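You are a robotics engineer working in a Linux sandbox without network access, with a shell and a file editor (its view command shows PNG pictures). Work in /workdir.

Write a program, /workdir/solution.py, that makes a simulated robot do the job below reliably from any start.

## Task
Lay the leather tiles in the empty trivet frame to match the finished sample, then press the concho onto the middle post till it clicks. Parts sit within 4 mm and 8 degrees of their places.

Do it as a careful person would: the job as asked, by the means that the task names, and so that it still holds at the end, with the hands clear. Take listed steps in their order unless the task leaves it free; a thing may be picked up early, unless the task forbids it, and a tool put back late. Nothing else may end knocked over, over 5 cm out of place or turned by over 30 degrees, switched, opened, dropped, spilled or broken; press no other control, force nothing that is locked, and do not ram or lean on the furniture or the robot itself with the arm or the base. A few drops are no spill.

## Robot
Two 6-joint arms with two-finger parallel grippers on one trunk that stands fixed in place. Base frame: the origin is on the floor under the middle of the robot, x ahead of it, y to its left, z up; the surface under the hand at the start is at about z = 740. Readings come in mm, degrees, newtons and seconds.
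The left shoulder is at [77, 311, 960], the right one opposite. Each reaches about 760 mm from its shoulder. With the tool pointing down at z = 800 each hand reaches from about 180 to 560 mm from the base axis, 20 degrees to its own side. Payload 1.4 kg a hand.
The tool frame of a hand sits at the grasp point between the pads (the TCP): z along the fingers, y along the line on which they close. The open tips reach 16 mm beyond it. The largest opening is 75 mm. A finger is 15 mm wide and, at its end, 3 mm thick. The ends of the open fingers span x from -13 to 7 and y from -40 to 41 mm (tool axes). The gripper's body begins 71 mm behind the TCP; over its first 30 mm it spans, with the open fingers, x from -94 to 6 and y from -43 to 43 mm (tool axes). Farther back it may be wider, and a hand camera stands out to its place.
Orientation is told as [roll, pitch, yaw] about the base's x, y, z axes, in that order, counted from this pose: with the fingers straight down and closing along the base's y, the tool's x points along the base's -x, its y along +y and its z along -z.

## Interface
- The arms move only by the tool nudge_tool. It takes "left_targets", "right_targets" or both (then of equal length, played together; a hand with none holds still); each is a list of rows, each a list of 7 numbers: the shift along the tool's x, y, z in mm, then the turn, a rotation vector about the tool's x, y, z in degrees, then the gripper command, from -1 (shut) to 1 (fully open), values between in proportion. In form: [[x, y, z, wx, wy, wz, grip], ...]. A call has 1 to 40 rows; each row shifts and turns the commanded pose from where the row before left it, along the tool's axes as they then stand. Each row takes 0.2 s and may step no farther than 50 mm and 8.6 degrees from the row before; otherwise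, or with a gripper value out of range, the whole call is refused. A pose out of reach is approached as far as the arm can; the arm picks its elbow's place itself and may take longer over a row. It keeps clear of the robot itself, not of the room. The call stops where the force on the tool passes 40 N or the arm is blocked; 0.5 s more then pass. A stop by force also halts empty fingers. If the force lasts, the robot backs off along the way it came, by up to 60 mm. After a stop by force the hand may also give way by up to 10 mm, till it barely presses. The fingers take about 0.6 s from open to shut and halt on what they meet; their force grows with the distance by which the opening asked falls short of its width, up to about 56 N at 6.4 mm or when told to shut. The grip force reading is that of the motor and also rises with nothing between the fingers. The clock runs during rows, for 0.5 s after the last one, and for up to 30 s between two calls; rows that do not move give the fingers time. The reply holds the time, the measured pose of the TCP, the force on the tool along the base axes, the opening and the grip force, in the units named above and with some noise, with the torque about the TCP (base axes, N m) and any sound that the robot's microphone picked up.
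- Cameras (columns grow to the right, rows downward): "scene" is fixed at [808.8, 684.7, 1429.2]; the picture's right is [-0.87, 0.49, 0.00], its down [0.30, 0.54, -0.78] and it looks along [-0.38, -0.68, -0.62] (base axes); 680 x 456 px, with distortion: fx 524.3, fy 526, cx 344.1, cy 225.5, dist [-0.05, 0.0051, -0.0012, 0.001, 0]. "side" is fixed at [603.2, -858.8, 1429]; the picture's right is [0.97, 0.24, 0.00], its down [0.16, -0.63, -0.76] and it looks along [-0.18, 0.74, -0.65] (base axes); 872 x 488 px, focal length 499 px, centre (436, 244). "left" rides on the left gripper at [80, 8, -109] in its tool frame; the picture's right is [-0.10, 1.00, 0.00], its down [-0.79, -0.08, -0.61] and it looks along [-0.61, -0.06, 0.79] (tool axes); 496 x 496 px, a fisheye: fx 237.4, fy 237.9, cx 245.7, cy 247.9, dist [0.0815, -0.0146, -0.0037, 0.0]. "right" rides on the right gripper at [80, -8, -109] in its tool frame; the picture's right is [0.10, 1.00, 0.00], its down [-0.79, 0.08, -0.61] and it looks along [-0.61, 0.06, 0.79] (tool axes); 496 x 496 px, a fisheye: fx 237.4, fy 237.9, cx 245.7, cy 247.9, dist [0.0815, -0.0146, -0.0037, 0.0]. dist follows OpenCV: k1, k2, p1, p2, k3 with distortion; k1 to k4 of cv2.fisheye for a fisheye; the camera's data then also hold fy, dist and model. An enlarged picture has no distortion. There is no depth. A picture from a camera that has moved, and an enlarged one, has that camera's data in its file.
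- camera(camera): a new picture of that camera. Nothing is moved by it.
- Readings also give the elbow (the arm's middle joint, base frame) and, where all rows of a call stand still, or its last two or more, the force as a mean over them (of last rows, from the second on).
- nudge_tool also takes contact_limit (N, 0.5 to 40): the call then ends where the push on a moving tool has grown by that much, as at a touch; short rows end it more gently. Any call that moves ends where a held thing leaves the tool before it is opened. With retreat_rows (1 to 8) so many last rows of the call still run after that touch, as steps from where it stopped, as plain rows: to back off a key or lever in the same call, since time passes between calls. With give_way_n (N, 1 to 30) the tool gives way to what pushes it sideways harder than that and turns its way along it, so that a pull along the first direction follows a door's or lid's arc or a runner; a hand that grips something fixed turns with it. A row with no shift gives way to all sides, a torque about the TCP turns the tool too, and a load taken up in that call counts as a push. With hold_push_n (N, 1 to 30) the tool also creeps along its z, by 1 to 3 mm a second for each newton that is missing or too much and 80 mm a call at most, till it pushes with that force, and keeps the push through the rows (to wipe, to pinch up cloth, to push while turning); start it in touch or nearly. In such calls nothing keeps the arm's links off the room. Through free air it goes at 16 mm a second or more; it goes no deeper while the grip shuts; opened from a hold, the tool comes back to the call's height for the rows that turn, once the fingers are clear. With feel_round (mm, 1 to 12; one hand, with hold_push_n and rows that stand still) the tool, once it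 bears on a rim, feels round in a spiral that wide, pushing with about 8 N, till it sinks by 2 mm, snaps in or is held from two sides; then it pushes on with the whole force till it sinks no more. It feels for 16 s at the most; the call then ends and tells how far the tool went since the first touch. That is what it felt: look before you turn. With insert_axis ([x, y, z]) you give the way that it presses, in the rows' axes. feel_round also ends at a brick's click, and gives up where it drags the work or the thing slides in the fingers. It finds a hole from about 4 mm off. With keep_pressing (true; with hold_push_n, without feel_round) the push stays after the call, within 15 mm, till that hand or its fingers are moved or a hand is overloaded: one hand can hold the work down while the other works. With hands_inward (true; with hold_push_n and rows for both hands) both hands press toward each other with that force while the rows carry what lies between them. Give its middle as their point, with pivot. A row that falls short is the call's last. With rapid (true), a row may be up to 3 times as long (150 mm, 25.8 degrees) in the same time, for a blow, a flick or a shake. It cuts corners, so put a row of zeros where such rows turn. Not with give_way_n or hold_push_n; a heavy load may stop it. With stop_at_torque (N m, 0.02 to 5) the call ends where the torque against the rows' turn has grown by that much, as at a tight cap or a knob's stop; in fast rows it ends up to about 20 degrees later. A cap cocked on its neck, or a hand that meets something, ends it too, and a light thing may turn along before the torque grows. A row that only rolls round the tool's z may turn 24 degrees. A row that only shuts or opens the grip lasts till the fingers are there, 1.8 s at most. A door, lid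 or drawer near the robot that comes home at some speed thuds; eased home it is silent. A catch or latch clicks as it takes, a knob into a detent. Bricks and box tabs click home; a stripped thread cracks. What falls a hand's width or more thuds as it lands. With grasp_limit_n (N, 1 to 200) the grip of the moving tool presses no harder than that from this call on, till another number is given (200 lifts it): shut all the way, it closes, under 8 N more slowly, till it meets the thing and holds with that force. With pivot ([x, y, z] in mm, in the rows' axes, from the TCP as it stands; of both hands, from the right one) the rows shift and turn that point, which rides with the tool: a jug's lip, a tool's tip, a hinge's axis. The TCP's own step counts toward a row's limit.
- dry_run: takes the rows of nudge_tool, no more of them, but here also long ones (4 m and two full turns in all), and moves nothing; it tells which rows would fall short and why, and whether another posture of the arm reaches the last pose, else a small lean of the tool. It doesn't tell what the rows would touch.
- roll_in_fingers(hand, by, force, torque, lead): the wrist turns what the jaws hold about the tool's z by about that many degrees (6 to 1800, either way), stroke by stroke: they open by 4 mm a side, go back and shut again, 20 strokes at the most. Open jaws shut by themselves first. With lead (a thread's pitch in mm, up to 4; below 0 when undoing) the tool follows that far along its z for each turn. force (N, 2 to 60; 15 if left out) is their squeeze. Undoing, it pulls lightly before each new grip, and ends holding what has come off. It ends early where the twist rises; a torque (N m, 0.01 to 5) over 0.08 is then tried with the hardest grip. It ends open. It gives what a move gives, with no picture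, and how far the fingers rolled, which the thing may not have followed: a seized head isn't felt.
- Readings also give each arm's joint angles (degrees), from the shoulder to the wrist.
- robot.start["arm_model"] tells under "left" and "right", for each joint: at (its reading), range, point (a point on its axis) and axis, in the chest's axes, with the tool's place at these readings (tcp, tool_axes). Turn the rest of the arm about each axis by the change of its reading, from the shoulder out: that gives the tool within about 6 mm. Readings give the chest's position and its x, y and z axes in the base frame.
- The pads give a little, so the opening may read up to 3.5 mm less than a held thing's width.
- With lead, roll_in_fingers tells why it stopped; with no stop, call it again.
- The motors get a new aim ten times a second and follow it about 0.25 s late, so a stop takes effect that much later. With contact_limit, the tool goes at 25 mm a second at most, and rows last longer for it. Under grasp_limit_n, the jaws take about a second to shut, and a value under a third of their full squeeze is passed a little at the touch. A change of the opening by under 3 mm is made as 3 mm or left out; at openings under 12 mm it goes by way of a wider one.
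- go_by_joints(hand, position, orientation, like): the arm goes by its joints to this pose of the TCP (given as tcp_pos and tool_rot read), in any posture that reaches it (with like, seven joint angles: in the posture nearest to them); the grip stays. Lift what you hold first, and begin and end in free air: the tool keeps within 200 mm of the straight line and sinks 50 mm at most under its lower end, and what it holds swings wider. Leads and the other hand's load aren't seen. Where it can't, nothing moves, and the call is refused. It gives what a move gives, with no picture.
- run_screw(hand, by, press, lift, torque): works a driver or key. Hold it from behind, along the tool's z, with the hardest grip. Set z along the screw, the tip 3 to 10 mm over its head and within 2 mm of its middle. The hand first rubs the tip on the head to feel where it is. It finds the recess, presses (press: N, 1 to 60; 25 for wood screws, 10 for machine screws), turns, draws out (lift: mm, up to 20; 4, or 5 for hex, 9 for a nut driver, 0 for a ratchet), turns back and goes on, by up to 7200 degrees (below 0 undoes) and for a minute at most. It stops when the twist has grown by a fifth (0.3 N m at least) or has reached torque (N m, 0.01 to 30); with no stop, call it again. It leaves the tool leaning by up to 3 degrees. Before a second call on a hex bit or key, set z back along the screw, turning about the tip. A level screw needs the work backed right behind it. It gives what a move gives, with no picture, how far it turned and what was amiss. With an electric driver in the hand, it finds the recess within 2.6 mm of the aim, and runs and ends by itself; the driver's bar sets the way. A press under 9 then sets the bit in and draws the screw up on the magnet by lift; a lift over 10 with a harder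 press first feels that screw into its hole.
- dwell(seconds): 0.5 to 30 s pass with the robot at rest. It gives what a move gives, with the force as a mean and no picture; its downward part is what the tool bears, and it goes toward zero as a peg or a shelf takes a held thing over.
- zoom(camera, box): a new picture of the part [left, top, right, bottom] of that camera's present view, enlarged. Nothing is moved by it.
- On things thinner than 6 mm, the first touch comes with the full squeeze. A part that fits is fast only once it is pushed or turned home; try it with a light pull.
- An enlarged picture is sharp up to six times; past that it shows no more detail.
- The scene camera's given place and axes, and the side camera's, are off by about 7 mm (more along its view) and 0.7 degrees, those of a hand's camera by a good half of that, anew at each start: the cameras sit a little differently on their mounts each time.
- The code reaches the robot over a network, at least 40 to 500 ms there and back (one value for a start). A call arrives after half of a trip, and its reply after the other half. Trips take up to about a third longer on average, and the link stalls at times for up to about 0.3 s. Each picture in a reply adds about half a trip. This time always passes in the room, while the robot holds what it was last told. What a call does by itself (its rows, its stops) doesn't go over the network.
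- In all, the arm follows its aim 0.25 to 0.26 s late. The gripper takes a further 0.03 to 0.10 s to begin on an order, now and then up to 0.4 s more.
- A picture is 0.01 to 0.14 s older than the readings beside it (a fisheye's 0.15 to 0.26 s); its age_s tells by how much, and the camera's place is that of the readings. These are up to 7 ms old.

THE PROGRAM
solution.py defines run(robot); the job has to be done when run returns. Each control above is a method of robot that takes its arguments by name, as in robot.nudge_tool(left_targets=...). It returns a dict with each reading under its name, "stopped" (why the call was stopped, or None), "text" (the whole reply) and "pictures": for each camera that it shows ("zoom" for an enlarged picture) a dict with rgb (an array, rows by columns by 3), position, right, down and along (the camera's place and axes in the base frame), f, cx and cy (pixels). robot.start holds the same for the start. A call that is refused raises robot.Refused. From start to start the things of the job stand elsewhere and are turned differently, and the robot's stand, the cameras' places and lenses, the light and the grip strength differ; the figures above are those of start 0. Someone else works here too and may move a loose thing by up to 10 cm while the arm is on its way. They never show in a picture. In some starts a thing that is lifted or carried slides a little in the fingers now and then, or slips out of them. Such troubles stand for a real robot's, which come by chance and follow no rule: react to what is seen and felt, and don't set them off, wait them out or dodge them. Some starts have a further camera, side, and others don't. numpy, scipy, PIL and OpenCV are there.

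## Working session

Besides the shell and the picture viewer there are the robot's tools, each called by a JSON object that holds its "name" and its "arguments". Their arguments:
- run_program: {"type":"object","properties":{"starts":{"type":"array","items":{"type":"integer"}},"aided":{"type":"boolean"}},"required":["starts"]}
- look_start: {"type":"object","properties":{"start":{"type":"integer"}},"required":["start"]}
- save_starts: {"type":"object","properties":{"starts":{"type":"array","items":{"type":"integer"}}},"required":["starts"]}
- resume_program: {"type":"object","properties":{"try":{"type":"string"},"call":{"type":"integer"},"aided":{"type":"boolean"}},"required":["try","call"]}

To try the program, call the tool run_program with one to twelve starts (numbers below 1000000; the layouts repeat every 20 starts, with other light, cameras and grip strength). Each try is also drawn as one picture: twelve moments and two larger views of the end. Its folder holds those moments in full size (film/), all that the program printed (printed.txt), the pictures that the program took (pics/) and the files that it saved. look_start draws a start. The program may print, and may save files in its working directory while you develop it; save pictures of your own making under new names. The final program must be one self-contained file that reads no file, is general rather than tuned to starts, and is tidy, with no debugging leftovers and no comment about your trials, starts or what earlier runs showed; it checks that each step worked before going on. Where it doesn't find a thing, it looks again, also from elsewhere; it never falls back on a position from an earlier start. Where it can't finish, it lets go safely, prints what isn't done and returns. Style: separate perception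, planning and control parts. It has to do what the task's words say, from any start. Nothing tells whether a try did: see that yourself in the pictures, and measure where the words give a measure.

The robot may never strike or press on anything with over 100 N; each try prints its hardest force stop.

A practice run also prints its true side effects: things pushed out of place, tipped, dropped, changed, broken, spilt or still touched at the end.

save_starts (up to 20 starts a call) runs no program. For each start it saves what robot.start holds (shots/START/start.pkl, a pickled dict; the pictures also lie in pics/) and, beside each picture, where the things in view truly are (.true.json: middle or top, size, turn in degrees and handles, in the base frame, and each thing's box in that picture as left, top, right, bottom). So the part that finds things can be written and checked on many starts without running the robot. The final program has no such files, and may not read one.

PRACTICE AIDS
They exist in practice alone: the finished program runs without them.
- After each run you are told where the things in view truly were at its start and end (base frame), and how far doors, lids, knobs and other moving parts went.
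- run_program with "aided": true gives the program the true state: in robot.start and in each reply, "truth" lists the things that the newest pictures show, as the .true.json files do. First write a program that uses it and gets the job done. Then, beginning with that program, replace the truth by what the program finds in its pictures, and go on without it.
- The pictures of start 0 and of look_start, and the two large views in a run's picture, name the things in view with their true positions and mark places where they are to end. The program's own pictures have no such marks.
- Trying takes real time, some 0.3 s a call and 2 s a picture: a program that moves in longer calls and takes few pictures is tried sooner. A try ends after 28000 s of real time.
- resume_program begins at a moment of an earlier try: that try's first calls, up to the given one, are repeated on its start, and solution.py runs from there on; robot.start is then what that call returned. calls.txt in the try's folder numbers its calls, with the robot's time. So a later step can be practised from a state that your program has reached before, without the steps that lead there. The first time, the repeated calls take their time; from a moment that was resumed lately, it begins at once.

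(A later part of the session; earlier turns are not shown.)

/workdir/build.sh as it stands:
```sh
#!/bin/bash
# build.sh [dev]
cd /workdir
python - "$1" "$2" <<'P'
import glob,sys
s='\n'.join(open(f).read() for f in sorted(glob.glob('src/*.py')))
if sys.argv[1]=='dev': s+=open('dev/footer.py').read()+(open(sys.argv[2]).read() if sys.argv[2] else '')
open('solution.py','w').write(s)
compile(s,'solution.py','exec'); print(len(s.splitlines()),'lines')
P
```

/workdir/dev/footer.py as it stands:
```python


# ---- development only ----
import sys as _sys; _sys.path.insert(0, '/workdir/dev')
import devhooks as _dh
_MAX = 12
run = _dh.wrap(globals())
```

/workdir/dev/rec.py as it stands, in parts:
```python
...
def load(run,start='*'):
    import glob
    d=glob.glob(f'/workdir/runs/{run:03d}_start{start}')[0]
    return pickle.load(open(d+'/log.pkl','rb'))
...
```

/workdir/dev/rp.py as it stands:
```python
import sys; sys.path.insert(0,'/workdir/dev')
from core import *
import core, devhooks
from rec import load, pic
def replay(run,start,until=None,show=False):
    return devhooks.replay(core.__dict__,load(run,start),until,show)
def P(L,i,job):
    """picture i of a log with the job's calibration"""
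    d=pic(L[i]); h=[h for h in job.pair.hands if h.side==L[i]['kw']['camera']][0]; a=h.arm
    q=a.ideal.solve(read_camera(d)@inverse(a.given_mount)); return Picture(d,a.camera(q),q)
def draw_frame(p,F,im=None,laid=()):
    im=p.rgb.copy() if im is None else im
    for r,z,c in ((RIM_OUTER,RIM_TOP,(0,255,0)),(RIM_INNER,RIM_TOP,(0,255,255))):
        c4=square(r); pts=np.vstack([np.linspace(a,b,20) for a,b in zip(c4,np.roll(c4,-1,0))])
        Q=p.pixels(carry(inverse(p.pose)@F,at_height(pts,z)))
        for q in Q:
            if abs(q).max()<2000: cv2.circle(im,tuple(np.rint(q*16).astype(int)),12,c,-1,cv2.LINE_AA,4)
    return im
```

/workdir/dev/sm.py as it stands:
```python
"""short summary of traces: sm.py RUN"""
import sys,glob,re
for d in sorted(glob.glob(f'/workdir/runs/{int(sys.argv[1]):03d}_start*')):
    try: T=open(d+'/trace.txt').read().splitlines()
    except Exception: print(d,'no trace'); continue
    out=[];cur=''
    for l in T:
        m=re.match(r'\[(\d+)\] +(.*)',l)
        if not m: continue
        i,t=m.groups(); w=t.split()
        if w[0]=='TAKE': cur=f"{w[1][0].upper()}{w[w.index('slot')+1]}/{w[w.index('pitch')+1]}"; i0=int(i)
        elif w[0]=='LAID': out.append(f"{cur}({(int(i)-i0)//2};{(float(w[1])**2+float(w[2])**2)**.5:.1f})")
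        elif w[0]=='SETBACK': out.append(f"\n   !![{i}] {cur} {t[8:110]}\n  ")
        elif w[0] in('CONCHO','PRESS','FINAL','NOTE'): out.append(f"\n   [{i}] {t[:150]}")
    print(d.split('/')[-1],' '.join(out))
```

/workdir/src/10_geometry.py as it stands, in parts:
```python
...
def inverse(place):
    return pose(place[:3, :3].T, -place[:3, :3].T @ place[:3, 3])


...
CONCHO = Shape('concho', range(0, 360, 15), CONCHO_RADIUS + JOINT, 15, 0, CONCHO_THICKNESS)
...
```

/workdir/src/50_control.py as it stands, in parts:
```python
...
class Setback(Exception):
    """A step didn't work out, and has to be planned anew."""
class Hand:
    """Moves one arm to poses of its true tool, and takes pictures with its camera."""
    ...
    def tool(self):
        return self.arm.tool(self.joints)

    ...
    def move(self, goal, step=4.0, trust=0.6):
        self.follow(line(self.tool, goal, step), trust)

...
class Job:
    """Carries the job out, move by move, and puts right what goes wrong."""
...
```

View /workdir/runs/028_start131/film.png

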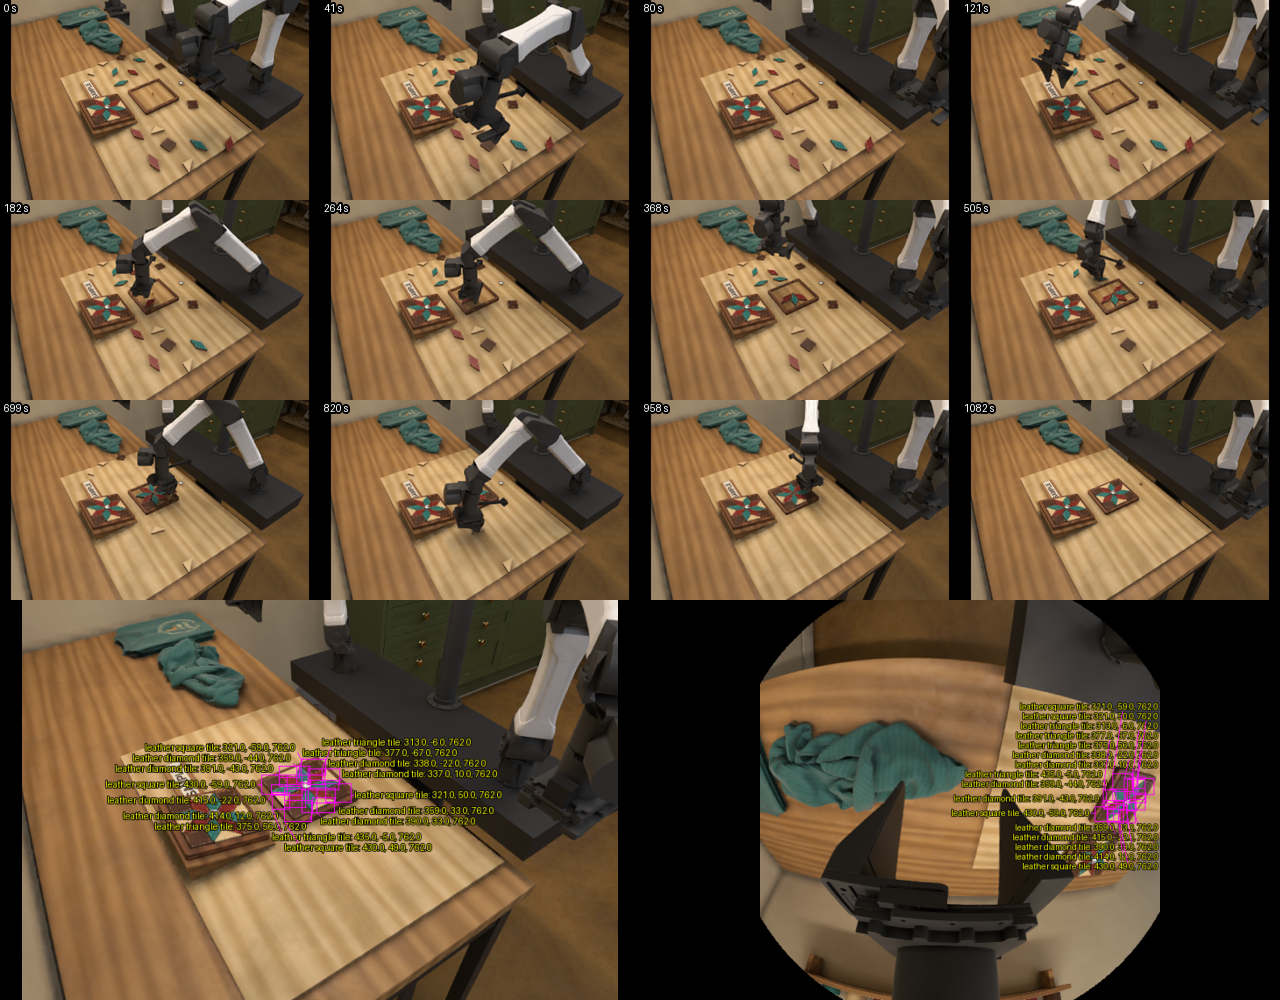

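```bash
cd /workdir && cat dev/devhooks.py && cat tmp/x2.py && cat dev/ss.sh dev/ps.py && ls runs/028_start131/pics | tail -5 && du -sh runs && df -h . | tail -1 && grep -n "left the tool" runs/028_start131/calls.txt | cut -c1-300
```

```text
import pickle, traceback, time, numpy as np, cv2, sys, builtins
from rec import Rec
def instrument(G, robot, out):
    """Logs what the program believes (dev only)."""
    Job=G['Job']; f=lambda a,n=1:' '.join(f'%.{n}f'%v for v in np.ravel(a))
    def log(*a): out.append('[%d] '%(len(robot.log)-1)+' '.join(map(str,a)))
    G['_log']=log
    def patch(cls,name,before=None,after=None):
        if not hasattr(cls,name): return
        o=getattr(cls,name)
        def g(self,*a,**k):
            if before: before(self,*a,**k)
            r=o(self,*a,**k)
            if after: after(self,r,*a,**k)
            return r
        setattr(cls,name,g)
    Scout=G['Scout']; B=G['between']; inv=G['inverse']
    pitch=lambda g:round(np.degrees(np.arcsin(-(g.pose[:3,0]@[0,0,1]))))
    def sl(s,m): return 'RELAY' if m.slot is None else 'C' if m.slot is s.bench.seat else s.bench.slots.index(m.slot)
    patch(Job,'take',lambda s,h,m,*a:log('TAKE',h.side,m.part.shape.name,m.part.colour,f(m.place[:3,3],0),'pitch',pitch(m.grip),'slot',sl(s,m),'cost %.0f'%m.cost),
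          lambda s,r,h,m,*a:log('  held w',h.width,'of',m.grip.width,'F',h.reply[h.side+'_finger_force']))
    patch(Scout,'see_again',None,lambda s,r,h,t,p:log('  tile',f(r[:3,3]),'tilt %.1f q %.2f'%(G['tilt_of'](r),t.quality),'d',f(B(p,r)),'tips',f((inv(r)@h.tool@G['shift'](z=16))[:3,3])))
    def b(s,h,*a): s._h=h.held.pose
    patch(Scout,'see_held',b,lambda s,r,h,*a:np.abs(B(s._h,h.held.pose)).max()>0.4 and log('  hold change' if np.abs(B(s._h,h.held.pose)[:3]).max()<3.5 and np.abs(B(s._h,h.held.pose)[3:]).max()<4 else 'NOTE slid',f(B(s._h,h.held.pose))))
    patch(Job,'let_go',lambda s,h:h.held is not None and log('  pinch %.1f'%-(inv(h.held.pose)@G['shift'](z=16))[2,3]))
    def b2(s,h,*a): s._f=s.bench.frame.pose
    patch(Scout,'take_frame',b2,lambda s,r,h,p,fit:log('  frame',f(fit.pose[:3,3]),'d',f(B(s._f,fit.pose)),fit.sides,fit.stitches))
    def b3(s,h,goal,*a,**k): G['_g']=goal
    def a3(s,r,h,goal,*a,**k): G['_g']=None
    patch(Job,'steer',b3,a3)
    patch(Scout,'see_over_frame',None,lambda s,r,h:G.get('_g') is not None and log(' steer z %.1f miss'%G['_g'][2,3],f(B(G['_g'],r)),'lag',f(h.lag[:3]),'aim-read',f((h.aim-h.read)[:3,3]),'F',f(h.reply[h.side+'_contact_force'],0)))
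    patch(Job,'lay',lambda s,h,slot:None,lambda s,r,h,slot:log('LAID',f(B(slot.pose,s.bench.laid[slot].pose_near(slot.pose))[[0,1,5]])))
    patch(Scout,'survey',None,lambda s,r,*a,**k:log('SURVEY' if s.surveys<2 else 'NOTE survey',len(s.bench.loose),f(s.pair.arms[0].errors),'|',f(s.pair.arms[1].errors)))
    patch(Scout,'find_sample',None,lambda s,r:log('SAMPLE',f(s.bench.sample[:3,3]),[x.colour for x in s.bench.slots[:8]],'loose',len(s.bench.loose)))
    patch(Scout,'see_concho',None,lambda s,r,h,g,*a:log('  concho',f(r.pose[:3,3])+' tilt %.1f q %.2f d '%(G['tilt_of'](r.pose),r.quality)+f(B(g,r.pose))))
    patch(Scout,'find_concho',None,lambda s,r:r and log('  found concho',f(s.bench.concho.pose[:3,3])))
    patch(Scout,'see_released',None,lambda s,r,h,p:log('PRESS result' if r.shape is G['CONCHO'] else '  released',f(B(p.pose,r.pose)),'q %.2f'%r.quality))
    patch(G['Hand'],'push',None,lambda s,r,d,*a:log('PRESS' if 'heard' in s.reply else '  push','%.1f'%d,s.reply[s.side+'_contact_force'],s.reply.get('heard','')))
    patch(Job,'straighten',lambda s,slot:log('NOTE straighten',s.bench.slots.index(slot),f((s.bench.laid[slot].pose-slot.pose)[:2,3])))
    patch(Scout,'see_laid',None,lambda s,r,h,t:log('  laid',h.side,f([(t.pose-k.pose)[:2,3] for k,v in s.bench.laid.items() if v is t]),'tips',f((h.tool@G['shift'](z=16))[:3,3]-r),'F',f(h.reply[h.side+'_contact_force'],0)))
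    def ins(s,r):
        e=np.array([B(k.pose,t.pose_near(k.pose))[[0,1,5]] for k,t in s.bench.laid.items()]+[[0,0,0]])
        log('NOTE inspect laid',len(s.bench.laid),'worst %.1f mm %.1f deg'%(np.hypot(*e[:,:2].T).max(),np.abs(e[:,2]).max()),'loose',len(s.bench.loose),'strays',[(t.shape.name,f((inv(s.bench.frame.pose)@t.pose)[:3,3]),round(G['tilt_of'](t.pose))) for t in s.bench.loose if s.bench.is_on_frame(t.pose,30)])
    patch(Scout,'inspect_frame',None,ins)
    if isinstance(robot,Rec):
        for name in ('lay_next_tile','try_concho'):
            patch(Job,name,lambda s,*a,name=name,**k:save_ckpt(G,robot,(s,name,a),'ckpt_%d.pkl'%(len(robot.log)-1+G.get('_base',0))))
    si=G['Setback'].__init__
    def init(self,*a):
        si(self,*a); log('SETBACK',*a)
        if sum('SETBACK' in o for o in out)>G.get('_MAX',99): raise Done('too many setbacks')
    G['Setback'].__init__=init
    def pr(*a):
        e=sys.exc_info()[1]
        if e is not None and not isinstance(e,(G['Setback'],Done)): builtins.print(traceback.format_exc()[-700:]); log('SETBACK EXC',repr(e))
        elif e is None: builtins.print(*a)
    G['print']=pr
    ji=Job.__init__
    def jinit(self,*a): ji(self,*a); G['_job']=self
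    Job.__init__=jinit
def _names(G): return {k:v for k,v in G.items() if (isinstance(v,type) and v.__module__==G['__name__']) or isinstance(v,G['Shape'])}
def save_ckpt(G,robot,obj,fn):
    ids={id(v):k for k,v in _names(G).items()}; ids[id(robot)]='robot'; ids[id(robot.Refused)]='Refused'
    class P(pickle.Pickler):
        def persistent_id(s,o): return ids.get(id(o))
    P(open(fn,'wb')).dump(obj)
def load_ckpt(G,robot,fn):
    class U(pickle.Unpickler):
        def persistent_load(s,k): return robot if k=='robot' else robot.Refused if k=='Refused' else G[k]
    return U(open(fn,'rb')).load()
def wrap(G):
    inner=G['run']
    def run(robot):
        robot=Rec(robot); out=[]
        instrument(G,robot,out); t0=time.time()
        try:
            if G.get('_RESUME'):
                d,n=G['_RESUME']; G['_base']=n; job,name,args=load_ckpt(G,robot,f'/workdir/runs/{d}/ckpt_{n}.pkl'); G['_job']=job
                G['_resume'](job,name,args)
            else: inner(robot)
        except Done as e: print(e)
        except BaseException: print(traceback.format_exc()[-1500:])
        finally:
            robot.done(); open('trace.txt','w').write('\n'.join(out)+'\n'); print('calls',len(robot.log),'real %.0f s'%(time.time()-t0))
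    return run
class Done(BaseException): pass
class Replay:
    """Feeds a logged run back to the program."""
    class Refused(Exception): pass
    def __init__(s,L,until=None):
        s.L=L; s.log=[L[0]]; s.start=s._full(L[0]['r']); s.until=until or len(L)-1
    def _full(s,r):
        r=dict(r)
        if r.get('pictures'): r['pictures']={k:{**p,'rgb':cv2.imdecode(p['rgb'],1)} for k,p in r['pictures'].items()}
        return r
    def __getattr__(s,name):
        def call(**kw):
            if len(s.log)>s.until: raise Done('end')
            l=s.L[len(s.log)]
            if l['name']!=name: raise Done(f'diverged at {len(s.log)}: {name} for {l["name"]}')
            s.log.append(l); return s._full(l['r'])
        return call
def replay(G,L,until=None,show=True):
    robot=Replay(L,until); out=[]; instrument(G,robot,out); G['_robot']=robot
    try: G['run'](robot)
    except Done as e: out.append(str(e))
    finally:
        if show: print('\n'.join(out))
    return G['_job']
_RESUME=('023_start128',597)
def _resume(job,name,args):
    job.bench.concho.pose=shift(20,85)@job.bench.concho.pose
    drops=[(-115,10,15),(-84,20,12),(-35,25,18),(3,0,16)]
    o=Job.thread_on
    def th(s,hand):
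        if drops:
            x,y,z=drops.pop(0); f=s.bench.frame.pose
            place=s.aim_at(hand,s.bench.seat.placed(f@s.bench.seat.pose))
            s.pair.bring(hand,shift(x,y,z+10)@place@inverse(hand.held.pose))
            hand.set_opening(40,rows=4); hand.set_opening(0,rows=6); _log('NOTE DROP',x,y,z,hand.reply.get('heard'))
        return o(s,hand)
    Job.thread_on=th
    job.persist(job.try_concho,12)
    job.scout.inspect_frame()
    job.withdraw(); print(job.undone())
_MAX=30
#!/bin/bash
cd /workdir; python dev/sm.py $1 | grep -v "inspect laid\|PRESS\|^ *$" | sed -E 's/ ?[LR][0-9]+\/-?[0-9]+\([0-9]+;[0-9.]+\)//g; s/stopped: stopped in//' | grep -v "^ *$" | cut -c1-${2:-110}
"""ps.py RUN START:IDX ... montage of the last picture up to each index"""
import sys; sys.path.insert(0,'/workdir/dev')
from rp import *
run=int(sys.argv[1]); ims=[];lab=[];C={}
for a in sys.argv[2:]:
    s,idx=a.split(':'); L=C.get(s) or load(run,s); C[s]=L
    for i in map(int,idx.split(',')):
        i=max(j for j in range(i+1) if L[j]['name'] in('zoom','camera')); ims.append(pic(L[i])['rgb']); lab.append(f'{s}:{i}')
montage(ims,min(len(ims),3 if len(ims)<7 else 4),w=496 if len(ims)<7 else 400,labels=lab)
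696_zoom.png
697_zoom.json
697_zoom.png
700_zoom.json
700_zoom.png
12G	runs
/dev/vda        252G   13G   69G  16% /
```

```bash
cd /workdir && cat > tmp/x3.py <<'E'
_MAX=40
import random as _random
_st={'n':None,'rng':None,'k':0}
_take=Job.take
def _t(s,hand,move):
    _st['n']=None
    _take(s,hand,move)
    if _st['rng'] is None: _st['rng']=_random.Random(int(abs(hand.robot.start['left_tcp_pos'][0]*10)+hand.robot.start['pictures']['left']['rgb'].sum()%1000))
    if _st['rng'].random()<(0.4 if move.part.shape is not CONCHO else 0.5) and _st['k']<9: _st['n']=_st['rng'].randint(4,45)
Job.take=_t
_send=Hand.send
def _s(s,aims,still,**o):
    if s.held is not None and s.opening==0 and _st['n'] is not None and aims:
        if len(aims)>_st['n']:
            n=_st['n']; _st['n']=None; _st['k']+=1
            if n: _send(s,aims[:n],0)
            s.opening=s.width+10
            try: _send(s,aims[n:n+2],1)
            finally: s.opening=0
            _log('NOTE DROP',s.held.shape.name,(inverse(_job.bench.frame.pose)@s.tool@s.held.pose)[:3,3].round(),s.reply.get('heard'))
            _send(s,[],4)
            raise Setback('forced drop')
        _st['n']-=len(aims)
    return _send(s,aims,still,**o)
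Hand.send=_s
E
./build.sh dev tmp/x3.py; rm -rf runs/00*/pics runs/01*/pics; du -sh runs
```

```text
2021 lines
9.7G	runs
```

{"name": "run_program", "arguments": {"starts": [134,135,136,137,138,139,140,141], "aided": true}}

```text
start 134: the program ran to its end; ended at 3716 s after 2488 calls; force stops 0; side effects: none; picture: runs/029_start134/film.png
truly, at the start (base frame, mm): leather diamond tile middle [266.0, 482.0, 754.0], turned 171.0 degrees; leather diamond tile middle [300.0, -90.0, 754.0], turned -82.0 degrees; leather diamond tile middle [249.0, -302.0, 754.0], turned -97.0 degrees; leather diamond tile middle [385.0, 395.0, 754.0], turned -95.0 degrees; leather diamond tile middle [378.0, 295.0, 754.0], turned -26.0 degrees; leather diamond tile middle [535.0, -255.0, 754.0], turned 48.0 degrees; leather diamond tile middle [277.0, 377.0, 754.0], turned -148.0 degrees; leather diamond tile middle [215.0, -205.0, 754.0], turned -84.0 degrees; leather triangle tile middle [478.0, 424.0, 754.0], turned -27.0 degrees; leather triangle tile middle [398.0, 218.0, 754.0], turned -86.0 degrees; leather triangle tile middle [456.0, -110.0, 754.0], turned -8.0 degrees; leather triangle tile middle [338.0, -296.0, 754.0], turned -15.0 degrees; leather square tile middle [547.0, 378.0, 754.0], turned -1.0 degrees; leather square tile middle [262.0, 250.0, 754.0], turned -37.0 degrees; leather square tile middle [215.0, -90.0, 754.0], turned -45.0 degrees; leather square tile middle [365.0, -197.0, 754.0], turned 111.0 degrees
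truly, at the end (base frame, mm): leather diamond tile middle [369.0, 144.0, 762.0], turned 113.0 degrees; leather diamond tile middle [378.0, 280.0, 754.0], turned -30.0 degrees; leather diamond tile middle [249.0, -302.0, 754.0], turned -97.0 degrees; leather diamond tile middle [402.0, 142.0, 762.0], turned -113.0 degrees; leather diamond tile middle [370.0, 62.0, 762.0], turned -25.0 degrees; leather diamond tile middle [359.0, 94.0, 762.0], turned 167.0 degrees; leather diamond tile middle [424.0, 121.0, 762.0], turned -158.0 degrees; leather diamond tile middle [344.0, 125.0, 762.0], turned 158.0 degrees; leather triangle tile middle [478.0, 424.0, 754.0], turned -27.0 degrees; leather triangle tile middle [398.0, 217.0, 754.0], turned -87.0 degrees; leather triangle tile middle [457.0, -110.0, 754.0], turned -8.0 degrees; leather triangle tile middle [338.0, -296.0, 754.0], turned -15.0 degrees; leather square tile middle [547.0, 378.0, 754.0], turned -1.0 degrees; leather square tile middle [262.0, 250.0, 754.0], turned -37.0 degrees; leather square tile middle [215.0, -90.0, 754.0], turned -45.0 degrees; leather square tile middle [365.0, -197.0, 754.0], turned 111.0 degrees
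too many setbacks
calls 2489 real 2559 s

start 135: the program ran to its end; ended at 1489 s after 881 calls; force stops 0; side effects: none; picture: runs/029_start135/film.png
truly, at the start (base frame, mm): leather diamond tile middle [314.0, 197.0, 754.0], turned 44.0 degrees; leather diamond tile middle [296.0, -40.0, 754.0], turned 89.0 degrees; leather diamond tile middle [356.0, -354.0, 754.0], turned -61.0 degrees; leather diamond tile middle [431.0, 448.0, 754.0], turned -142.0 degrees; leather diamond tile middle [265.0, 345.0, 754.0], turned -94.0 degrees; leather diamond tile middle [508.0, -264.0, 754.0], turned 36.0 degrees; leather diamond tile middle [611.0, 205.0, 754.0], turned 166.0 degrees; leather diamond tile middle [357.0, -133.0, 754.0], turned -80.0 degrees; leather triangle tile middle [503.0, 338.0, 754.0], turned -22.0 degrees; leather triangle tile middle [395.0, 222.0, 754.0], turned 161.0 degrees; leather triangle tile middle [429.0, -120.0, 754.0], turned -98.0 degrees; leather triangle tile middle [526.0, -354.0, 754.0], turned 166.0 degrees; leather square tile middle [532.0, 434.0, 754.0], turned -152.0 degrees; leather square tile middle [416.0, 342.0, 754.0], turned -80.0 degrees; leather square tile middle [265.0, -140.0, 754.0], turned -45.0 degrees; leather square tile middle [350.0, -255.0, 754.0], turned -44.0 degrees
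truly, at the end (base frame, mm): leather diamond tile middle [409.0, 85.0, 762.0], turned -68.0 degrees; leather diamond tile middle [441.0, 83.0, 762.0], turned -113.0 degrees; leather diamond tile middle [441.0, 6.0, 762.0], turned 113.0 degrees; leather diamond tile middle [389.0, 62.0, 762.0], turned 157.0 degrees; leather diamond tile middle [387.0, 28.0, 762.0], turned 23.0 degrees; leather diamond tile middle [410.0, 4.0, 762.0], turned 67.0 degrees; leather diamond tile middle [463.0, 62.0, 762.0], turned -158.0 degrees; leather diamond tile middle [462.0, 29.0, 762.0], turned -22.0 degrees; leather triangle tile middle [487.0, 47.0, 762.0], turned 1.0 degrees; leather triangle tile middle [425.0, 107.0, 762.0], turned 90.0 degrees; leather triangle tile middle [426.0, -17.0, 762.0], turned -90.0 degrees; leather triangle tile middle [363.0, 45.0, 762.0], turned 180.0 degrees; leather square tile middle [480.0, 99.0, 762.0], turned 45.0 degrees; leather square tile middle [371.0, 99.0, 762.0], turned -45.0 degrees; leather square tile middle [479.0, -9.0, 762.0], turned -135.0 degrees; leather square tile middle [371.0, -10.0, 762.0], turned 46.0 degrees
Not done: a triangle is not in its place
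calls 882 real 1104 s

start 136: the program ran to its end; ended at 1555 s after 783 calls; force stops 0; side effects: none; picture: runs/029_start136/film.png
truly, at the start (base frame, mm): leather diamond tile middle [519.0, 336.0, 754.0], turned -29.0 degrees; leather diamond tile middle [350.0, -240.0, 754.0], turned -82.0 degrees; leather diamond tile middle [427.0, -221.0, 754.0], turned -175.0 degrees; leather diamond tile middle [315.0, 343.0, 754.0], turned 2.0 degrees; leather diamond tile middle [342.0, 187.0, 754.0], turned -90.0 degrees; leather diamond tile middle [520.0, -240.0, 754.0], turned -83.0 degrees; leather diamond tile middle [605.0, 117.0, 754.0], turned -122.0 degrees; leather diamond tile middle [265.0, -355.0, 754.0], turned -84.0 degrees; leather triangle tile middle [438.0, 344.0, 754.0], turned -3.0 degrees; leather triangle tile middle [476.0, 146.0, 754.0], turned -66.0 degrees; leather triangle tile middle [469.0, -445.0, 754.0], turned 133.0 degrees; leather triangle tile middle [518.0, -340.0, 754.0], turned 143.0 degrees; leather square tile middle [437.0, 227.0, 754.0], turned -94.0 degrees; leather square tile middle [316.0, 86.0, 754.0], turned 173.0 degrees; leather square tile middle [265.0, -240.0, 754.0], turned -45.0 degrees; leather square tile middle [349.0, -381.0, 754.0], turned -110.0 degrees
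truly, at the end (base frame, mm): leather diamond tile middle [409.0, -15.0, 762.0], turned -67.0 degrees; leather diamond tile middle [464.0, -71.0, 762.0], turned -22.0 degrees; leather diamond tile middle [463.0, -39.0, 762.0], turned -157.0 degrees; leather diamond tile middle [440.0, -16.0, 762.0], turned -112.0 degrees; leather diamond tile middle [387.0, -70.0, 762.0], turned 22.0 degrees; leather diamond tile middle [409.0, -93.0, 762.0], turned 67.0 degrees; leather diamond tile middle [441.0, -92.0, 762.0], turned 113.0 degrees; leather diamond tile middle [388.0, -38.0, 762.0], turned -23.0 degrees; leather triangle tile middle [486.0, -54.0, 762.0], turned 0.0 degrees; leather triangle tile middle [426.0, -115.0, 762.0], turned -90.0 degrees; leather triangle tile middle [363.0, -56.0, 762.0], turned 180.0 degrees; leather triangle tile middle [425.0, 6.0, 762.0], turned 90.0 degrees; leather square tile middle [478.0, -109.0, 762.0], turned -135.0 degrees; leather square tile middle [479.0, 0.0, 762.0], turned 133.0 degrees; leather square tile middle [371.0, 0.0, 762.0], turned -45.0 degrees; leather square tile middle [370.0, -108.0, 762.0], turned 45.0 degrees
Done.
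calls 784 real 1052 s

start 137: the program ran to its end; ended at 1774 s after 886 calls; force stops 0; side effects: none; picture: runs/029_start137/film.png
truly, at the start (base frame, mm): leather diamond tile middle [312.0, 284.0, 754.0], turned -20.0 degrees; leather diamond tile middle [526.0, -280.0, 754.0], turned 179.0 degrees; leather diamond tile middle [385.0, -255.0, 754.0], turned -84.0 degrees; leather diamond tile middle [347.0, 418.0, 754.0], turned -125.0 degrees; leather diamond tile middle [229.0, 347.0, 754.0], turned 94.0 degrees; leather diamond tile middle [470.0, -140.0, 754.0], turned -83.0 degrees; leather diamond tile middle [409.0, 229.0, 754.0], turned 140.0 degrees; leather diamond tile middle [254.0, -266.0, 754.0], turned -173.0 degrees; leather triangle tile middle [453.0, 381.0, 754.0], turned -122.0 degrees; leather triangle tile middle [556.0, 388.0, 754.0], turned -97.0 degrees; leather triangle tile middle [406.0, -143.0, 754.0], turned -147.0 degrees; leather triangle tile middle [419.0, -344.0, 754.0], turned 52.0 degrees; leather square tile middle [547.0, 229.0, 754.0], turned 8.0 degrees; leather square tile middle [215.0, 230.0, 754.0], turned -46.0 degrees; leather square tile middle [215.0, -140.0, 754.0], turned -45.0 degrees; leather square tile middle [331.0, -351.0, 754.0], turned -114.0 degrees
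truly, at the end (base frame, mm): leather diamond tile middle [359.0, 83.0, 762.0], turned -67.0 degrees; leather diamond tile middle [359.0, 7.0, 762.0], turned -112.0 degrees; leather diamond tile middle [390.0, 8.0, 762.0], turned -68.0 degrees; leather diamond tile middle [391.0, 83.0, 762.0], turned -113.0 degrees; leather diamond tile middle [335.0, 31.0, 762.0], turned -158.0 degrees; leather diamond tile middle [390.0, -85.0, 754.0], turned -11.0 degrees; leather diamond tile middle [414.0, 59.0, 762.0], turned -157.0 degrees; leather diamond tile middle [336.0, 62.0, 762.0], turned 157.0 degrees; leather triangle tile middle [453.0, 381.0, 754.0], turned -122.0 degrees; leather triangle tile middle [556.0, 388.0, 754.0], turned -98.0 degrees; leather triangle tile middle [406.0, -143.0, 754.0], turned -147.0 degrees; leather triangle tile middle [419.0, -344.0, 754.0], turned 52.0 degrees; leather square tile middle [547.0, 229.0, 754.0], turned 8.0 degrees; leather square tile middle [215.0, 230.0, 754.0], turned -46.0 degrees; leather square tile middle [215.0, -140.0, 754.0], turned -45.0 degrees; leather square tile middle [331.0, -351.0, 754.0], turned -114.0 degrees
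Not done: a diamond is not in its place; a square is not in its place; a square is not in its place; a square is not in its place; a square is not in its place; a triangle is not in its place; a triangle is not in its place; a triangle is not in its place; a triangle is not in its place; the concho is not pressed on
calls 887 real 1038 s

start 138: the program ran to its end; ended at 1896 s after 982 calls; force stops 0; side effects: none; picture: runs/029_start138/film.png
truly, at the start (base frame, mm): leather diamond tile middle [373.0, 147.0, 754.0], turned 54.0 degrees; leather diamond tile middle [323.0, -403.0, 754.0], turned 146.0 degrees; leather diamond tile middle [575.0, -385.0, 754.0], turned 48.0 degrees; leather diamond tile middle [597.0, 259.0, 754.0], turned -95.0 degrees; leather diamond tile middle [294.0, 330.0, 754.0], turned -74.0 degrees; leather diamond tile middle [455.0, -136.0, 754.0], turned 0.0 degrees; leather diamond tile middle [563.0, 161.0, 754.0], turned -40.0 degrees; leather diamond tile middle [265.0, -305.0, 754.0], turned -84.0 degrees; leather triangle tile middle [369.0, 344.0, 754.0], turned -95.0 degrees; leather triangle tile middle [427.0, 231.0, 754.0], turned -15.0 degrees; leather triangle tile middle [473.0, -387.0, 754.0], turned -8.0 degrees; leather triangle tile middle [386.0, -320.0, 754.0], turned 146.0 degrees; leather square tile middle [451.0, 379.0, 754.0], turned -21.0 degrees; leather square tile middle [265.0, 180.0, 754.0], turned -46.0 degrees; leather square tile middle [331.0, -198.0, 754.0], turned -73.0 degrees; leather square tile middle [427.0, -229.0, 754.0], turned 24.0 degrees
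truly, at the end (base frame, mm): leather diamond tile middle [464.0, 8.0, 762.0], turned 21.0 degrees; leather diamond tile middle [386.0, 9.0, 762.0], turned 157.0 degrees; leather diamond tile middle [440.0, -46.0, 762.0], turned 111.0 degrees; leather diamond tile middle [443.0, 32.0, 762.0], turned -112.0 degrees; leather diamond tile middle [411.0, 31.0, 762.0], turned 112.0 degrees; leather diamond tile middle [409.0, -44.0, 762.0], turned 66.0 degrees; leather diamond tile middle [539.0, 69.0, 754.0], turned -57.0 degrees; leather diamond tile middle [464.0, -24.0, 762.0], turned 155.0 degrees; leather triangle tile middle [369.0, 344.0, 754.0], turned -96.0 degrees; leather triangle tile middle [427.0, 231.0, 754.0], turned -15.0 degrees; leather triangle tile middle [473.0, -387.0, 754.0], turned -8.0 degrees; leather triangle tile middle [386.0, -320.0, 754.0], turned 146.0 degrees; leather square tile middle [451.0, 379.0, 754.0], turned -21.0 degrees; leather square tile middle [265.0, 180.0, 754.0], turned -46.0 degrees; leather square tile middle [331.0, -198.0, 754.0], turned -73.0 degrees; leather square tile middle [427.0, -229.0, 754.0], turned 24.0 degrees
Not done: a diamond is not in its place; a square is not in its place; a square is not in its place; a square is not in its place; a square is not in its place; a triangle is not in its place; a triangle is not in its place; a triangle is not in its place; a triangle is not in its place; the concho is not pressed on
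calls 983 real 1111 s

start 139: the program ran to its end; ended at 1503 s after 899 calls; force stops 0; side effects: none; picture: runs/029_start139/film.png
truly, at the start (base frame, mm): leather diamond tile middle [308.0, 340.0, 754.0], turned 69.0 degrees; leather diamond tile middle [323.0, -343.0, 754.0], turned -86.0 degrees; leather diamond tile middle [566.0, -397.0, 754.0], turned -154.0 degrees; leather diamond tile middle [510.0, 113.0, 754.0], turned 45.0 degrees; leather diamond tile middle [433.0, 329.0, 754.0], turned 168.0 degrees; leather diamond tile middle [520.0, -240.0, 754.0], turned -83.0 degrees; leather diamond tile middle [602.0, 109.0, 754.0], turned -86.0 degrees; leather diamond tile middle [265.0, -355.0, 754.0], turned -84.0 degrees; leather triangle tile middle [350.0, 162.0, 754.0], turned 89.0 degrees; leather triangle tile middle [616.0, 241.0, 754.0], turned -17.0 degrees; leather triangle tile middle [453.0, -234.0, 754.0], turned -34.0 degrees; leather triangle tile middle [357.0, -440.0, 754.0], turned 13.0 degrees; leather square tile middle [546.0, 207.0, 754.0], turned -99.0 degrees; leather square tile middle [265.0, 130.0, 754.0], turned -46.0 degrees; leather square tile middle [265.0, -240.0, 754.0], turned -45.0 degrees; leather square tile middle [440.0, -348.0, 754.0], turned 174.0 degrees
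truly, at the end (base frame, mm): leather diamond tile middle [387.0, -70.0, 762.0], turned 23.0 degrees; leather diamond tile middle [407.0, -93.0, 762.0], turned 68.0 degrees; leather diamond tile middle [526.0, -169.0, 754.0], turned -86.0 degrees; leather diamond tile middle [442.0, -17.0, 762.0], turned -113.0 degrees; leather diamond tile middle [408.0, -16.0, 762.0], turned 112.0 degrees; leather diamond tile middle [465.0, -71.0, 762.0], turned -22.0 degrees; leather diamond tile middle [439.0, -93.0, 762.0], turned -67.0 degrees; leather diamond tile middle [385.0, -40.0, 762.0], turned -22.0 degrees; leather triangle tile middle [350.0, 162.0, 754.0], turned 89.0 degrees; leather triangle tile middle [616.0, 241.0, 754.0], turned -17.0 degrees; leather triangle tile middle [453.0, -234.0, 754.0], turned -34.0 degrees; leather triangle tile middle [357.0, -440.0, 754.0], turned 13.0 degrees; leather square tile middle [546.0, 207.0, 754.0], turned -99.0 degrees; leather square tile middle [265.0, 130.0, 754.0], turned -46.0 degrees; leather square tile middle [265.0, -240.0, 754.0], turned -45.0 degrees; leather square tile middle [440.0, -348.0, 754.0], turned 174.0 degrees
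Not done: a diamond is not in its place; a square is not in its place; a square is not in its place; a square is not in its place; a square is not in its place; a triangle is not in its place; a triangle is not in its place; a triangle is not in its place; a triangle is not in its place; the concho is not pressed on
calls 900 real 972 s

start 140: the program ran to its end; ended at 2486 s after 1175 calls; force stops 0; side effects: none; picture: runs/029_start140/film.png
truly, at the start (base frame, mm): leather diamond tile middle [299.0, 48.0, 754.0], turned -132.0 degrees; leather diamond tile middle [350.0, -290.0, 754.0], turned -82.0 degrees; leather diamond tile middle [429.0, -285.0, 754.0], turned -84.0 degrees; leather diamond tile middle [534.0, 151.0, 754.0], turned -3.0 degrees; leather diamond tile middle [309.0, 293.0, 754.0], turned -63.0 degrees; leather diamond tile middle [572.0, -478.0, 754.0], turned 152.0 degrees; leather diamond tile middle [613.0, 82.0, 754.0], turned 78.0 degrees; leather diamond tile middle [321.0, -504.0, 754.0], turned -59.0 degrees; leather triangle tile middle [345.0, 195.0, 754.0], turned 6.0 degrees; leather triangle tile middle [481.0, 58.0, 754.0], turned 14.0 degrees; leather triangle tile middle [282.0, -196.0, 754.0], turned 170.0 degrees; leather triangle tile middle [512.0, -360.0, 754.0], turned -19.0 degrees; leather square tile middle [575.0, 250.0, 754.0], turned -27.0 degrees; leather square tile middle [429.0, 237.0, 754.0], turned 80.0 degrees; leather square tile middle [265.0, -290.0, 754.0], turned -45.0 degrees; leather square tile middle [350.0, -405.0, 754.0], turned -44.0 degrees
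truly, at the end (base frame, mm): leather diamond tile middle [440.0, -144.0, 762.0], turned -68.0 degrees; leather diamond tile middle [410.0, -143.0, 762.0], turned 67.0 degrees; leather diamond tile middle [463.0, -89.0, 762.0], turned -158.0 degrees; leather diamond tile middle [388.0, -89.0, 762.0], turned -23.0 degrees; leather diamond tile middle [388.0, -121.0, 762.0], turned 23.0 degrees; leather diamond tile middle [441.0, -67.0, 762.0], turned -113.0 degrees; leather diamond tile middle [408.0, -66.0, 762.0], turned 112.0 degrees; leather diamond tile middle [462.0, -120.0, 762.0], turned -22.0 degrees; leather triangle tile middle [425.0, -44.0, 762.0], turned 89.0 degrees; leather triangle tile middle [487.0, -104.0, 762.0], turned 1.0 degrees; leather triangle tile middle [364.0, -106.0, 762.0], turned 179.0 degrees; leather triangle tile middle [445.0, -239.0, 754.0], turned 100.0 degrees; leather square tile middle [479.0, -51.0, 762.0], turned -45.0 degrees; leather square tile middle [370.0, -50.0, 762.0], turned 135.0 degrees; leather square tile middle [479.0, -158.0, 762.0], turned -45.0 degrees; leather square tile middle [371.0, -159.0, 762.0], turned 135.0 degrees
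Not done: a triangle is not in its place; the concho is not pressed on
calls 1176 real 1424 s

start 141: the program ran to its end; ended at 2007 s after 991 calls; force stops 0; side effects: none; picture: runs/029_start141/film.png
truly, at the start (base frame, mm): leather diamond tile middle [350.0, 230.0, 754.0], turned -87.0 degrees; leather diamond tile middle [460.0, -181.0, 754.0], turned -157.0 degrees; leather diamond tile middle [439.0, -286.0, 754.0], turned -177.0 degrees; leather diamond tile middle [413.0, 432.0, 754.0], turned 154.0 degrees; leather diamond tile middle [303.0, 380.0, 754.0], turned 146.0 degrees; leather diamond tile middle [532.0, -338.0, 754.0], turned 6.0 degrees; leather diamond tile middle [517.0, 261.0, 754.0], turned -123.0 degrees; leather diamond tile middle [265.0, -255.0, 754.0], turned -84.0 degrees; leather triangle tile middle [418.0, 203.0, 754.0], turned 61.0 degrees; leather triangle tile middle [406.0, 362.0, 754.0], turned -68.0 degrees; leather triangle tile middle [481.0, -111.0, 754.0], turned 100.0 degrees; leather triangle tile middle [354.0, -163.0, 754.0], turned -81.0 degrees; leather square tile middle [603.0, 319.0, 754.0], turned 178.0 degrees; leather square tile middle [265.0, 230.0, 754.0], turned -46.0 degrees; leather square tile middle [265.0, -140.0, 754.0], turned -45.0 degrees; leather square tile middle [340.0, -288.0, 754.0], turned 33.0 degrees
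truly, at the end (base frame, mm): leather diamond tile middle [409.0, 84.0, 762.0], turned 112.0 degrees; leather diamond tile middle [468.0, 30.0, 762.0], turned 155.0 degrees; leather diamond tile middle [447.0, 6.0, 762.0], turned -63.0 degrees; leather diamond tile middle [441.0, 83.0, 762.0], turned -113.0 degrees; leather diamond tile middle [387.0, 30.0, 762.0], turned -157.0 degrees; leather diamond tile middle [388.0, 61.0, 762.0], turned -22.0 degrees; leather diamond tile middle [464.0, 61.0, 762.0], turned -159.0 degrees; leather diamond tile middle [416.0, 4.0, 762.0], turned 72.0 degrees; leather triangle tile middle [418.0, 203.0, 754.0], turned 61.0 degrees; leather triangle tile middle [406.0, 362.0, 754.0], turned -68.0 degrees; leather triangle tile middle [481.0, -110.0, 754.0], turned 100.0 degrees; leather triangle tile middle [354.0, -163.0, 754.0], turned -81.0 degrees; leather square tile middle [479.0, 99.0, 762.0], turned 135.0 degrees; leather square tile middle [370.0, 98.0, 762.0], turned -45.0 degrees; leather square tile middle [372.0, -8.0, 762.0], turned -45.0 degrees; leather square tile middle [458.0, -131.0, 761.0], turned -18.0 degrees
Not done: a diamond is not in its place; a diamond is not in its place; a diamond is not in its place; a square is not in its place; a triangle is not in its place; a triangle is not in its place; a triangle is not in its place; a triangle is not in its place; the concho is not pressed on
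calls 992 real 1173 s
```

```bash
cd /workdir && for s in 137 138 139 140 141; do echo == $s; grep -E "SETBACK|NOTE (DROP|survey|inspect|straighten)" runs/029_start$s/trace.txt | grep -v "forced drop" | cut -c1-170 | sed -E 's/(NOTE survey [0-9]+).*/\1/' | tail -22; done
```

```text
== 137
[159] NOTE DROP diamond [-24. 160.  45.] None
[170] SETBACK the diamond is not where it should be
[170] SETBACK the diamond has moved
[263] NOTE DROP diamond [  6. -82.  43.] None
[271] NOTE inspect laid 5 worst 2.3 mm 0.6 deg loose 10 strays []
[406] NOTE survey 8
[409] NOTE inspect laid 7 worst 2.4 mm 0.7 deg loose 8 strays []
[474] NOTE survey 7
[477] NOTE inspect laid 7 worst 2.4 mm 0.6 deg loose 7 strays []
[542] NOTE survey 8
[545] NOTE inspect laid 7 worst 2.3 mm 0.6 deg loose 8 strays []
[610] NOTE survey 8
[613] NOTE inspect laid 7 worst 2.3 mm 0.7 deg loose 8 strays []
[678] NOTE survey 6
[681] NOTE inspect laid 7 worst 2.3 mm 0.7 deg loose 6 strays []
[746] NOTE survey 8
[749] NOTE inspect laid 7 worst 2.3 mm 0.7 deg loose 8 strays []
[814] NOTE survey 8
[817] NOTE inspect laid 7 worst 2.4 mm 0.6 deg loose 8 strays []
[882] NOTE survey 6
[885] NOTE inspect laid 7 worst 2.3 mm 0.7 deg loose 6 strays []
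== 138
[323] NOTE inspect laid 5 worst 2.0 mm 1.4 deg loose 11 strays [('diamond', '72.7 107.3 -7.4', 0)]
[332] SETBACK the left hand stopped: stopped in row 5 (left hand): the held thing left the tool; the commanded pose is now the measured one
[338] NOTE inspect laid 5 worst 1.9 mm 1.6 deg loose 11 strays [('diamond', '89.8 105.8 -7.3', 0)]
[347] SETBACK the left hand stopped: stopped in row 4 (left hand): the held thing left the tool; the commanded pose is now the measured one
[353] NOTE inspect laid 5 worst 1.9 mm 1.7 deg loose 11 strays [('diamond', '112.1 78.5 -7.8', 0)]
[366] NOTE DROP diamond [  75. -204.   28.] None
[503] NOTE survey 10
[505] NOTE inspect laid 7 worst 2.1 mm 1.3 deg loose 10 strays [('diamond', '112.8 78.5 -8.6', 1)]
[571] NOTE survey 9
[573] NOTE inspect laid 7 worst 1.9 mm 1.3 deg loose 9 strays [('diamond', '111.9 77.9 -7.3', 2)]
[639] NOTE survey 9
[641] NOTE inspect laid 7 worst 2.1 mm 1.3 deg loose 9 strays [('diamond', '114.0 79.5 -10.0', 2)]
[707] NOTE survey 10
[709] NOTE inspect laid 7 worst 2.0 mm 1.3 deg loose 10 strays [('diamond', '111.0 77.1 -6.2', 1)]
[775] NOTE survey 9
[777] NOTE inspect laid 7 worst 1.9 mm 1.4 deg loose 9 strays [('diamond', '117.3 82.0 -14.2', 2)]
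[843] NOTE survey 9
[845] NOTE inspect laid 7 worst 2.1 mm 1.3 deg loose 9 strays [('diamond', '108.9 75.7 -3.8', 3)]
[911] NOTE survey 9
[913] NOTE inspect laid 7 worst 2.1 mm 1.4 deg loose 9 strays [('diamond', '109.3 75.9 -4.1', 2)]
[979] NOTE survey 9
[981] NOTE inspect laid 7 worst 2.0 mm 1.2 deg loose 9 strays [('diamond', '113.8 79.5 -9.8', 1)]
== 139
[112] NOTE DROP diamond [ 77. -44.  44.] None
[119] NOTE inspect laid 0 worst 0.0 mm 0.0 deg loose 15 strays []
[168] NOTE DROP diamond [-17. 288.  55.] None
[221] NOTE DROP diamond [-40.  14.  14.] None
[228] NOTE inspect laid 3 worst 1.6 mm 0.3 deg loose 12 strays []
[426] NOTE survey 8
[428] NOTE inspect laid 7 worst 1.8 mm 0.4 deg loose 8 strays []
[492] NOTE survey 8
[494] NOTE inspect laid 7 worst 1.6 mm 0.5 deg loose 8 strays []
[560] NOTE survey 8
[562] NOTE inspect laid 7 worst 1.7 mm 0.5 deg loose 8 strays []
[628] NOTE survey 8
[630] NOTE inspect laid 7 worst 1.7 mm 0.5 deg loose 8 strays []
[694] NOTE survey 8
[696] NOTE inspect laid 7 worst 1.6 mm 0.5 deg loose 8 strays []
[762] NOTE survey 8
[764] NOTE inspect laid 7 worst 1.6 mm 0.4 deg loose 8 strays []
[830] NOTE survey 8
[832] NOTE inspect laid 7 worst 1.6 mm 0.5 deg loose 8 strays []
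[896] NOTE survey 8
[898] NOTE inspect laid 7 worst 1.7 mm 0.5 deg loose 8 strays []
== 140
[414] NOTE DROP square [ 11. 200.  30.] None
[599] NOTE DROP triangle [  6. -83.  26.] None
[606] NOTE inspect laid 15 worst 1.5 mm 0.8 deg loose 0 strays []
[616] SETBACK the triangle is not where it should be
[616] SETBACK the triangle has moved
[619] NOTE inspect laid 15 worst 1.3 mm 0.7 deg loose 0 strays []
[696] NOTE survey 0
[698] NOTE inspect laid 15 worst 1.4 mm 0.6 deg loose 0 strays []
[764] NOTE survey 0
[766] NOTE inspect laid 15 worst 1.4 mm 0.7 deg loose 0 strays []
[832] NOTE survey 0
[834] NOTE inspect laid 15 worst 1.6 mm 0.8 deg loose 0 strays []
[900] NOTE survey 0
[902] NOTE inspect laid 15 worst 1.4 mm 0.8 deg loose 0 strays []
[968] NOTE survey 0
[970] NOTE inspect laid 15 worst 1.6 mm 0.8 deg loose 0 strays []
[1036] NOTE survey 0
[1038] NOTE inspect laid 15 worst 1.5 mm 0.8 deg loose 0 strays []
[1104] NOTE survey 0
[1106] NOTE inspect laid 15 worst 1.6 mm 0.8 deg loose 0 strays []
[1172] NOTE survey 1
[1174] NOTE inspect laid 15 worst 1.4 mm 0.8 deg loose 1 strays []
== 141
[317] NOTE DROP diamond [ 18. -38.  12.] None
[325] NOTE inspect laid 7 worst 2.7 mm 2.6 deg loose 9 strays []
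[346] NOTE DROP diamond [ 37. -16.   7.] None
[353] NOTE inspect laid 8 worst 4.3 mm 2.4 deg loose 8 strays []
[433] NOTE DROP square [  49. -143.   39.] None
[441] NOTE inspect laid 10 worst 6.0 mm 4.7 deg loose 5 strays [('diamond', '-9.0 -41.6 -0.7', 0)]
[511] NOTE survey 6
[514] NOTE inspect laid 10 worst 6.4 mm 4.6 deg loose 6 strays [('diamond', '-9.1 -41.3 -0.2', 0)]
[579] NOTE survey 6
[582] NOTE inspect laid 10 worst 6.2 mm 4.6 deg loose 6 strays [('diamond', '-9.1 -41.4 -0.2', 0)]
[647] NOTE survey 5
[650] NOTE inspect laid 10 worst 6.0 mm 4.6 deg loose 5 strays [('diamond', '-9.4 -41.1 0.3', 0)]
[715] NOTE survey 6
[718] NOTE inspect laid 10 worst 6.5 mm 4.5 deg loose 6 strays [('diamond', '-9.3 -41.2 0.1', 0)]
[783] NOTE survey 6
[786] NOTE inspect laid 10 worst 6.2 mm 4.6 deg loose 6 strays [('diamond', '-9.1 -41.4 -0.3', 0)]
[851] NOTE survey 6
[854] NOTE inspect laid 10 worst 6.3 mm 4.6 deg loose 6 strays [('diamond', '-9.2 -41.4 -0.2', 0)]
[919] NOTE survey 6
[922] NOTE inspect laid 10 worst 6.2 mm 4.6 deg loose 6 strays [('diamond', '-9.2 -41.3 -0.1', 0)]
[987] NOTE survey 6
[990] NOTE inspect laid 10 worst 6.1 mm 4.6 deg loose 6 strays [('diamond', '-9.3 -41.2 0.1', 0)]
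```

```bash
cd /workdir && python dev/ps.py 29 137:271,409 139:228,428 140:606,616 138:353,505 && cp tmp/a.png tmp/b.png; python dev/ps.py 29 141:325,353,441 134:600,1200,2400; python - <<'P'
import pickle,sys
sys.path.insert(0,'dev')
from rp import *
L=load(29,137)
print([t for t in L[409]['r']['truth']][5])
print([t for t in L[409]['r']['truth']][0])
P
```

```text
{'name': 'leather diamond tile', 'centre': [390.0, -85.0, 754.0], 'size': [75.0, 33.0, 11.0], 'yaw': -11.0, 'tilt': 180, 'foot_top_z': [749.0, 760.0]}
{'name': 'leather diamond tile', 'centre': [359.0, 83.0, 762.0], 'size': [75.0, 33.0, 11.0], 'yaw': -67.0, 'tilt': 0, 'foot_top_z': [757.0, 768.0]}
```

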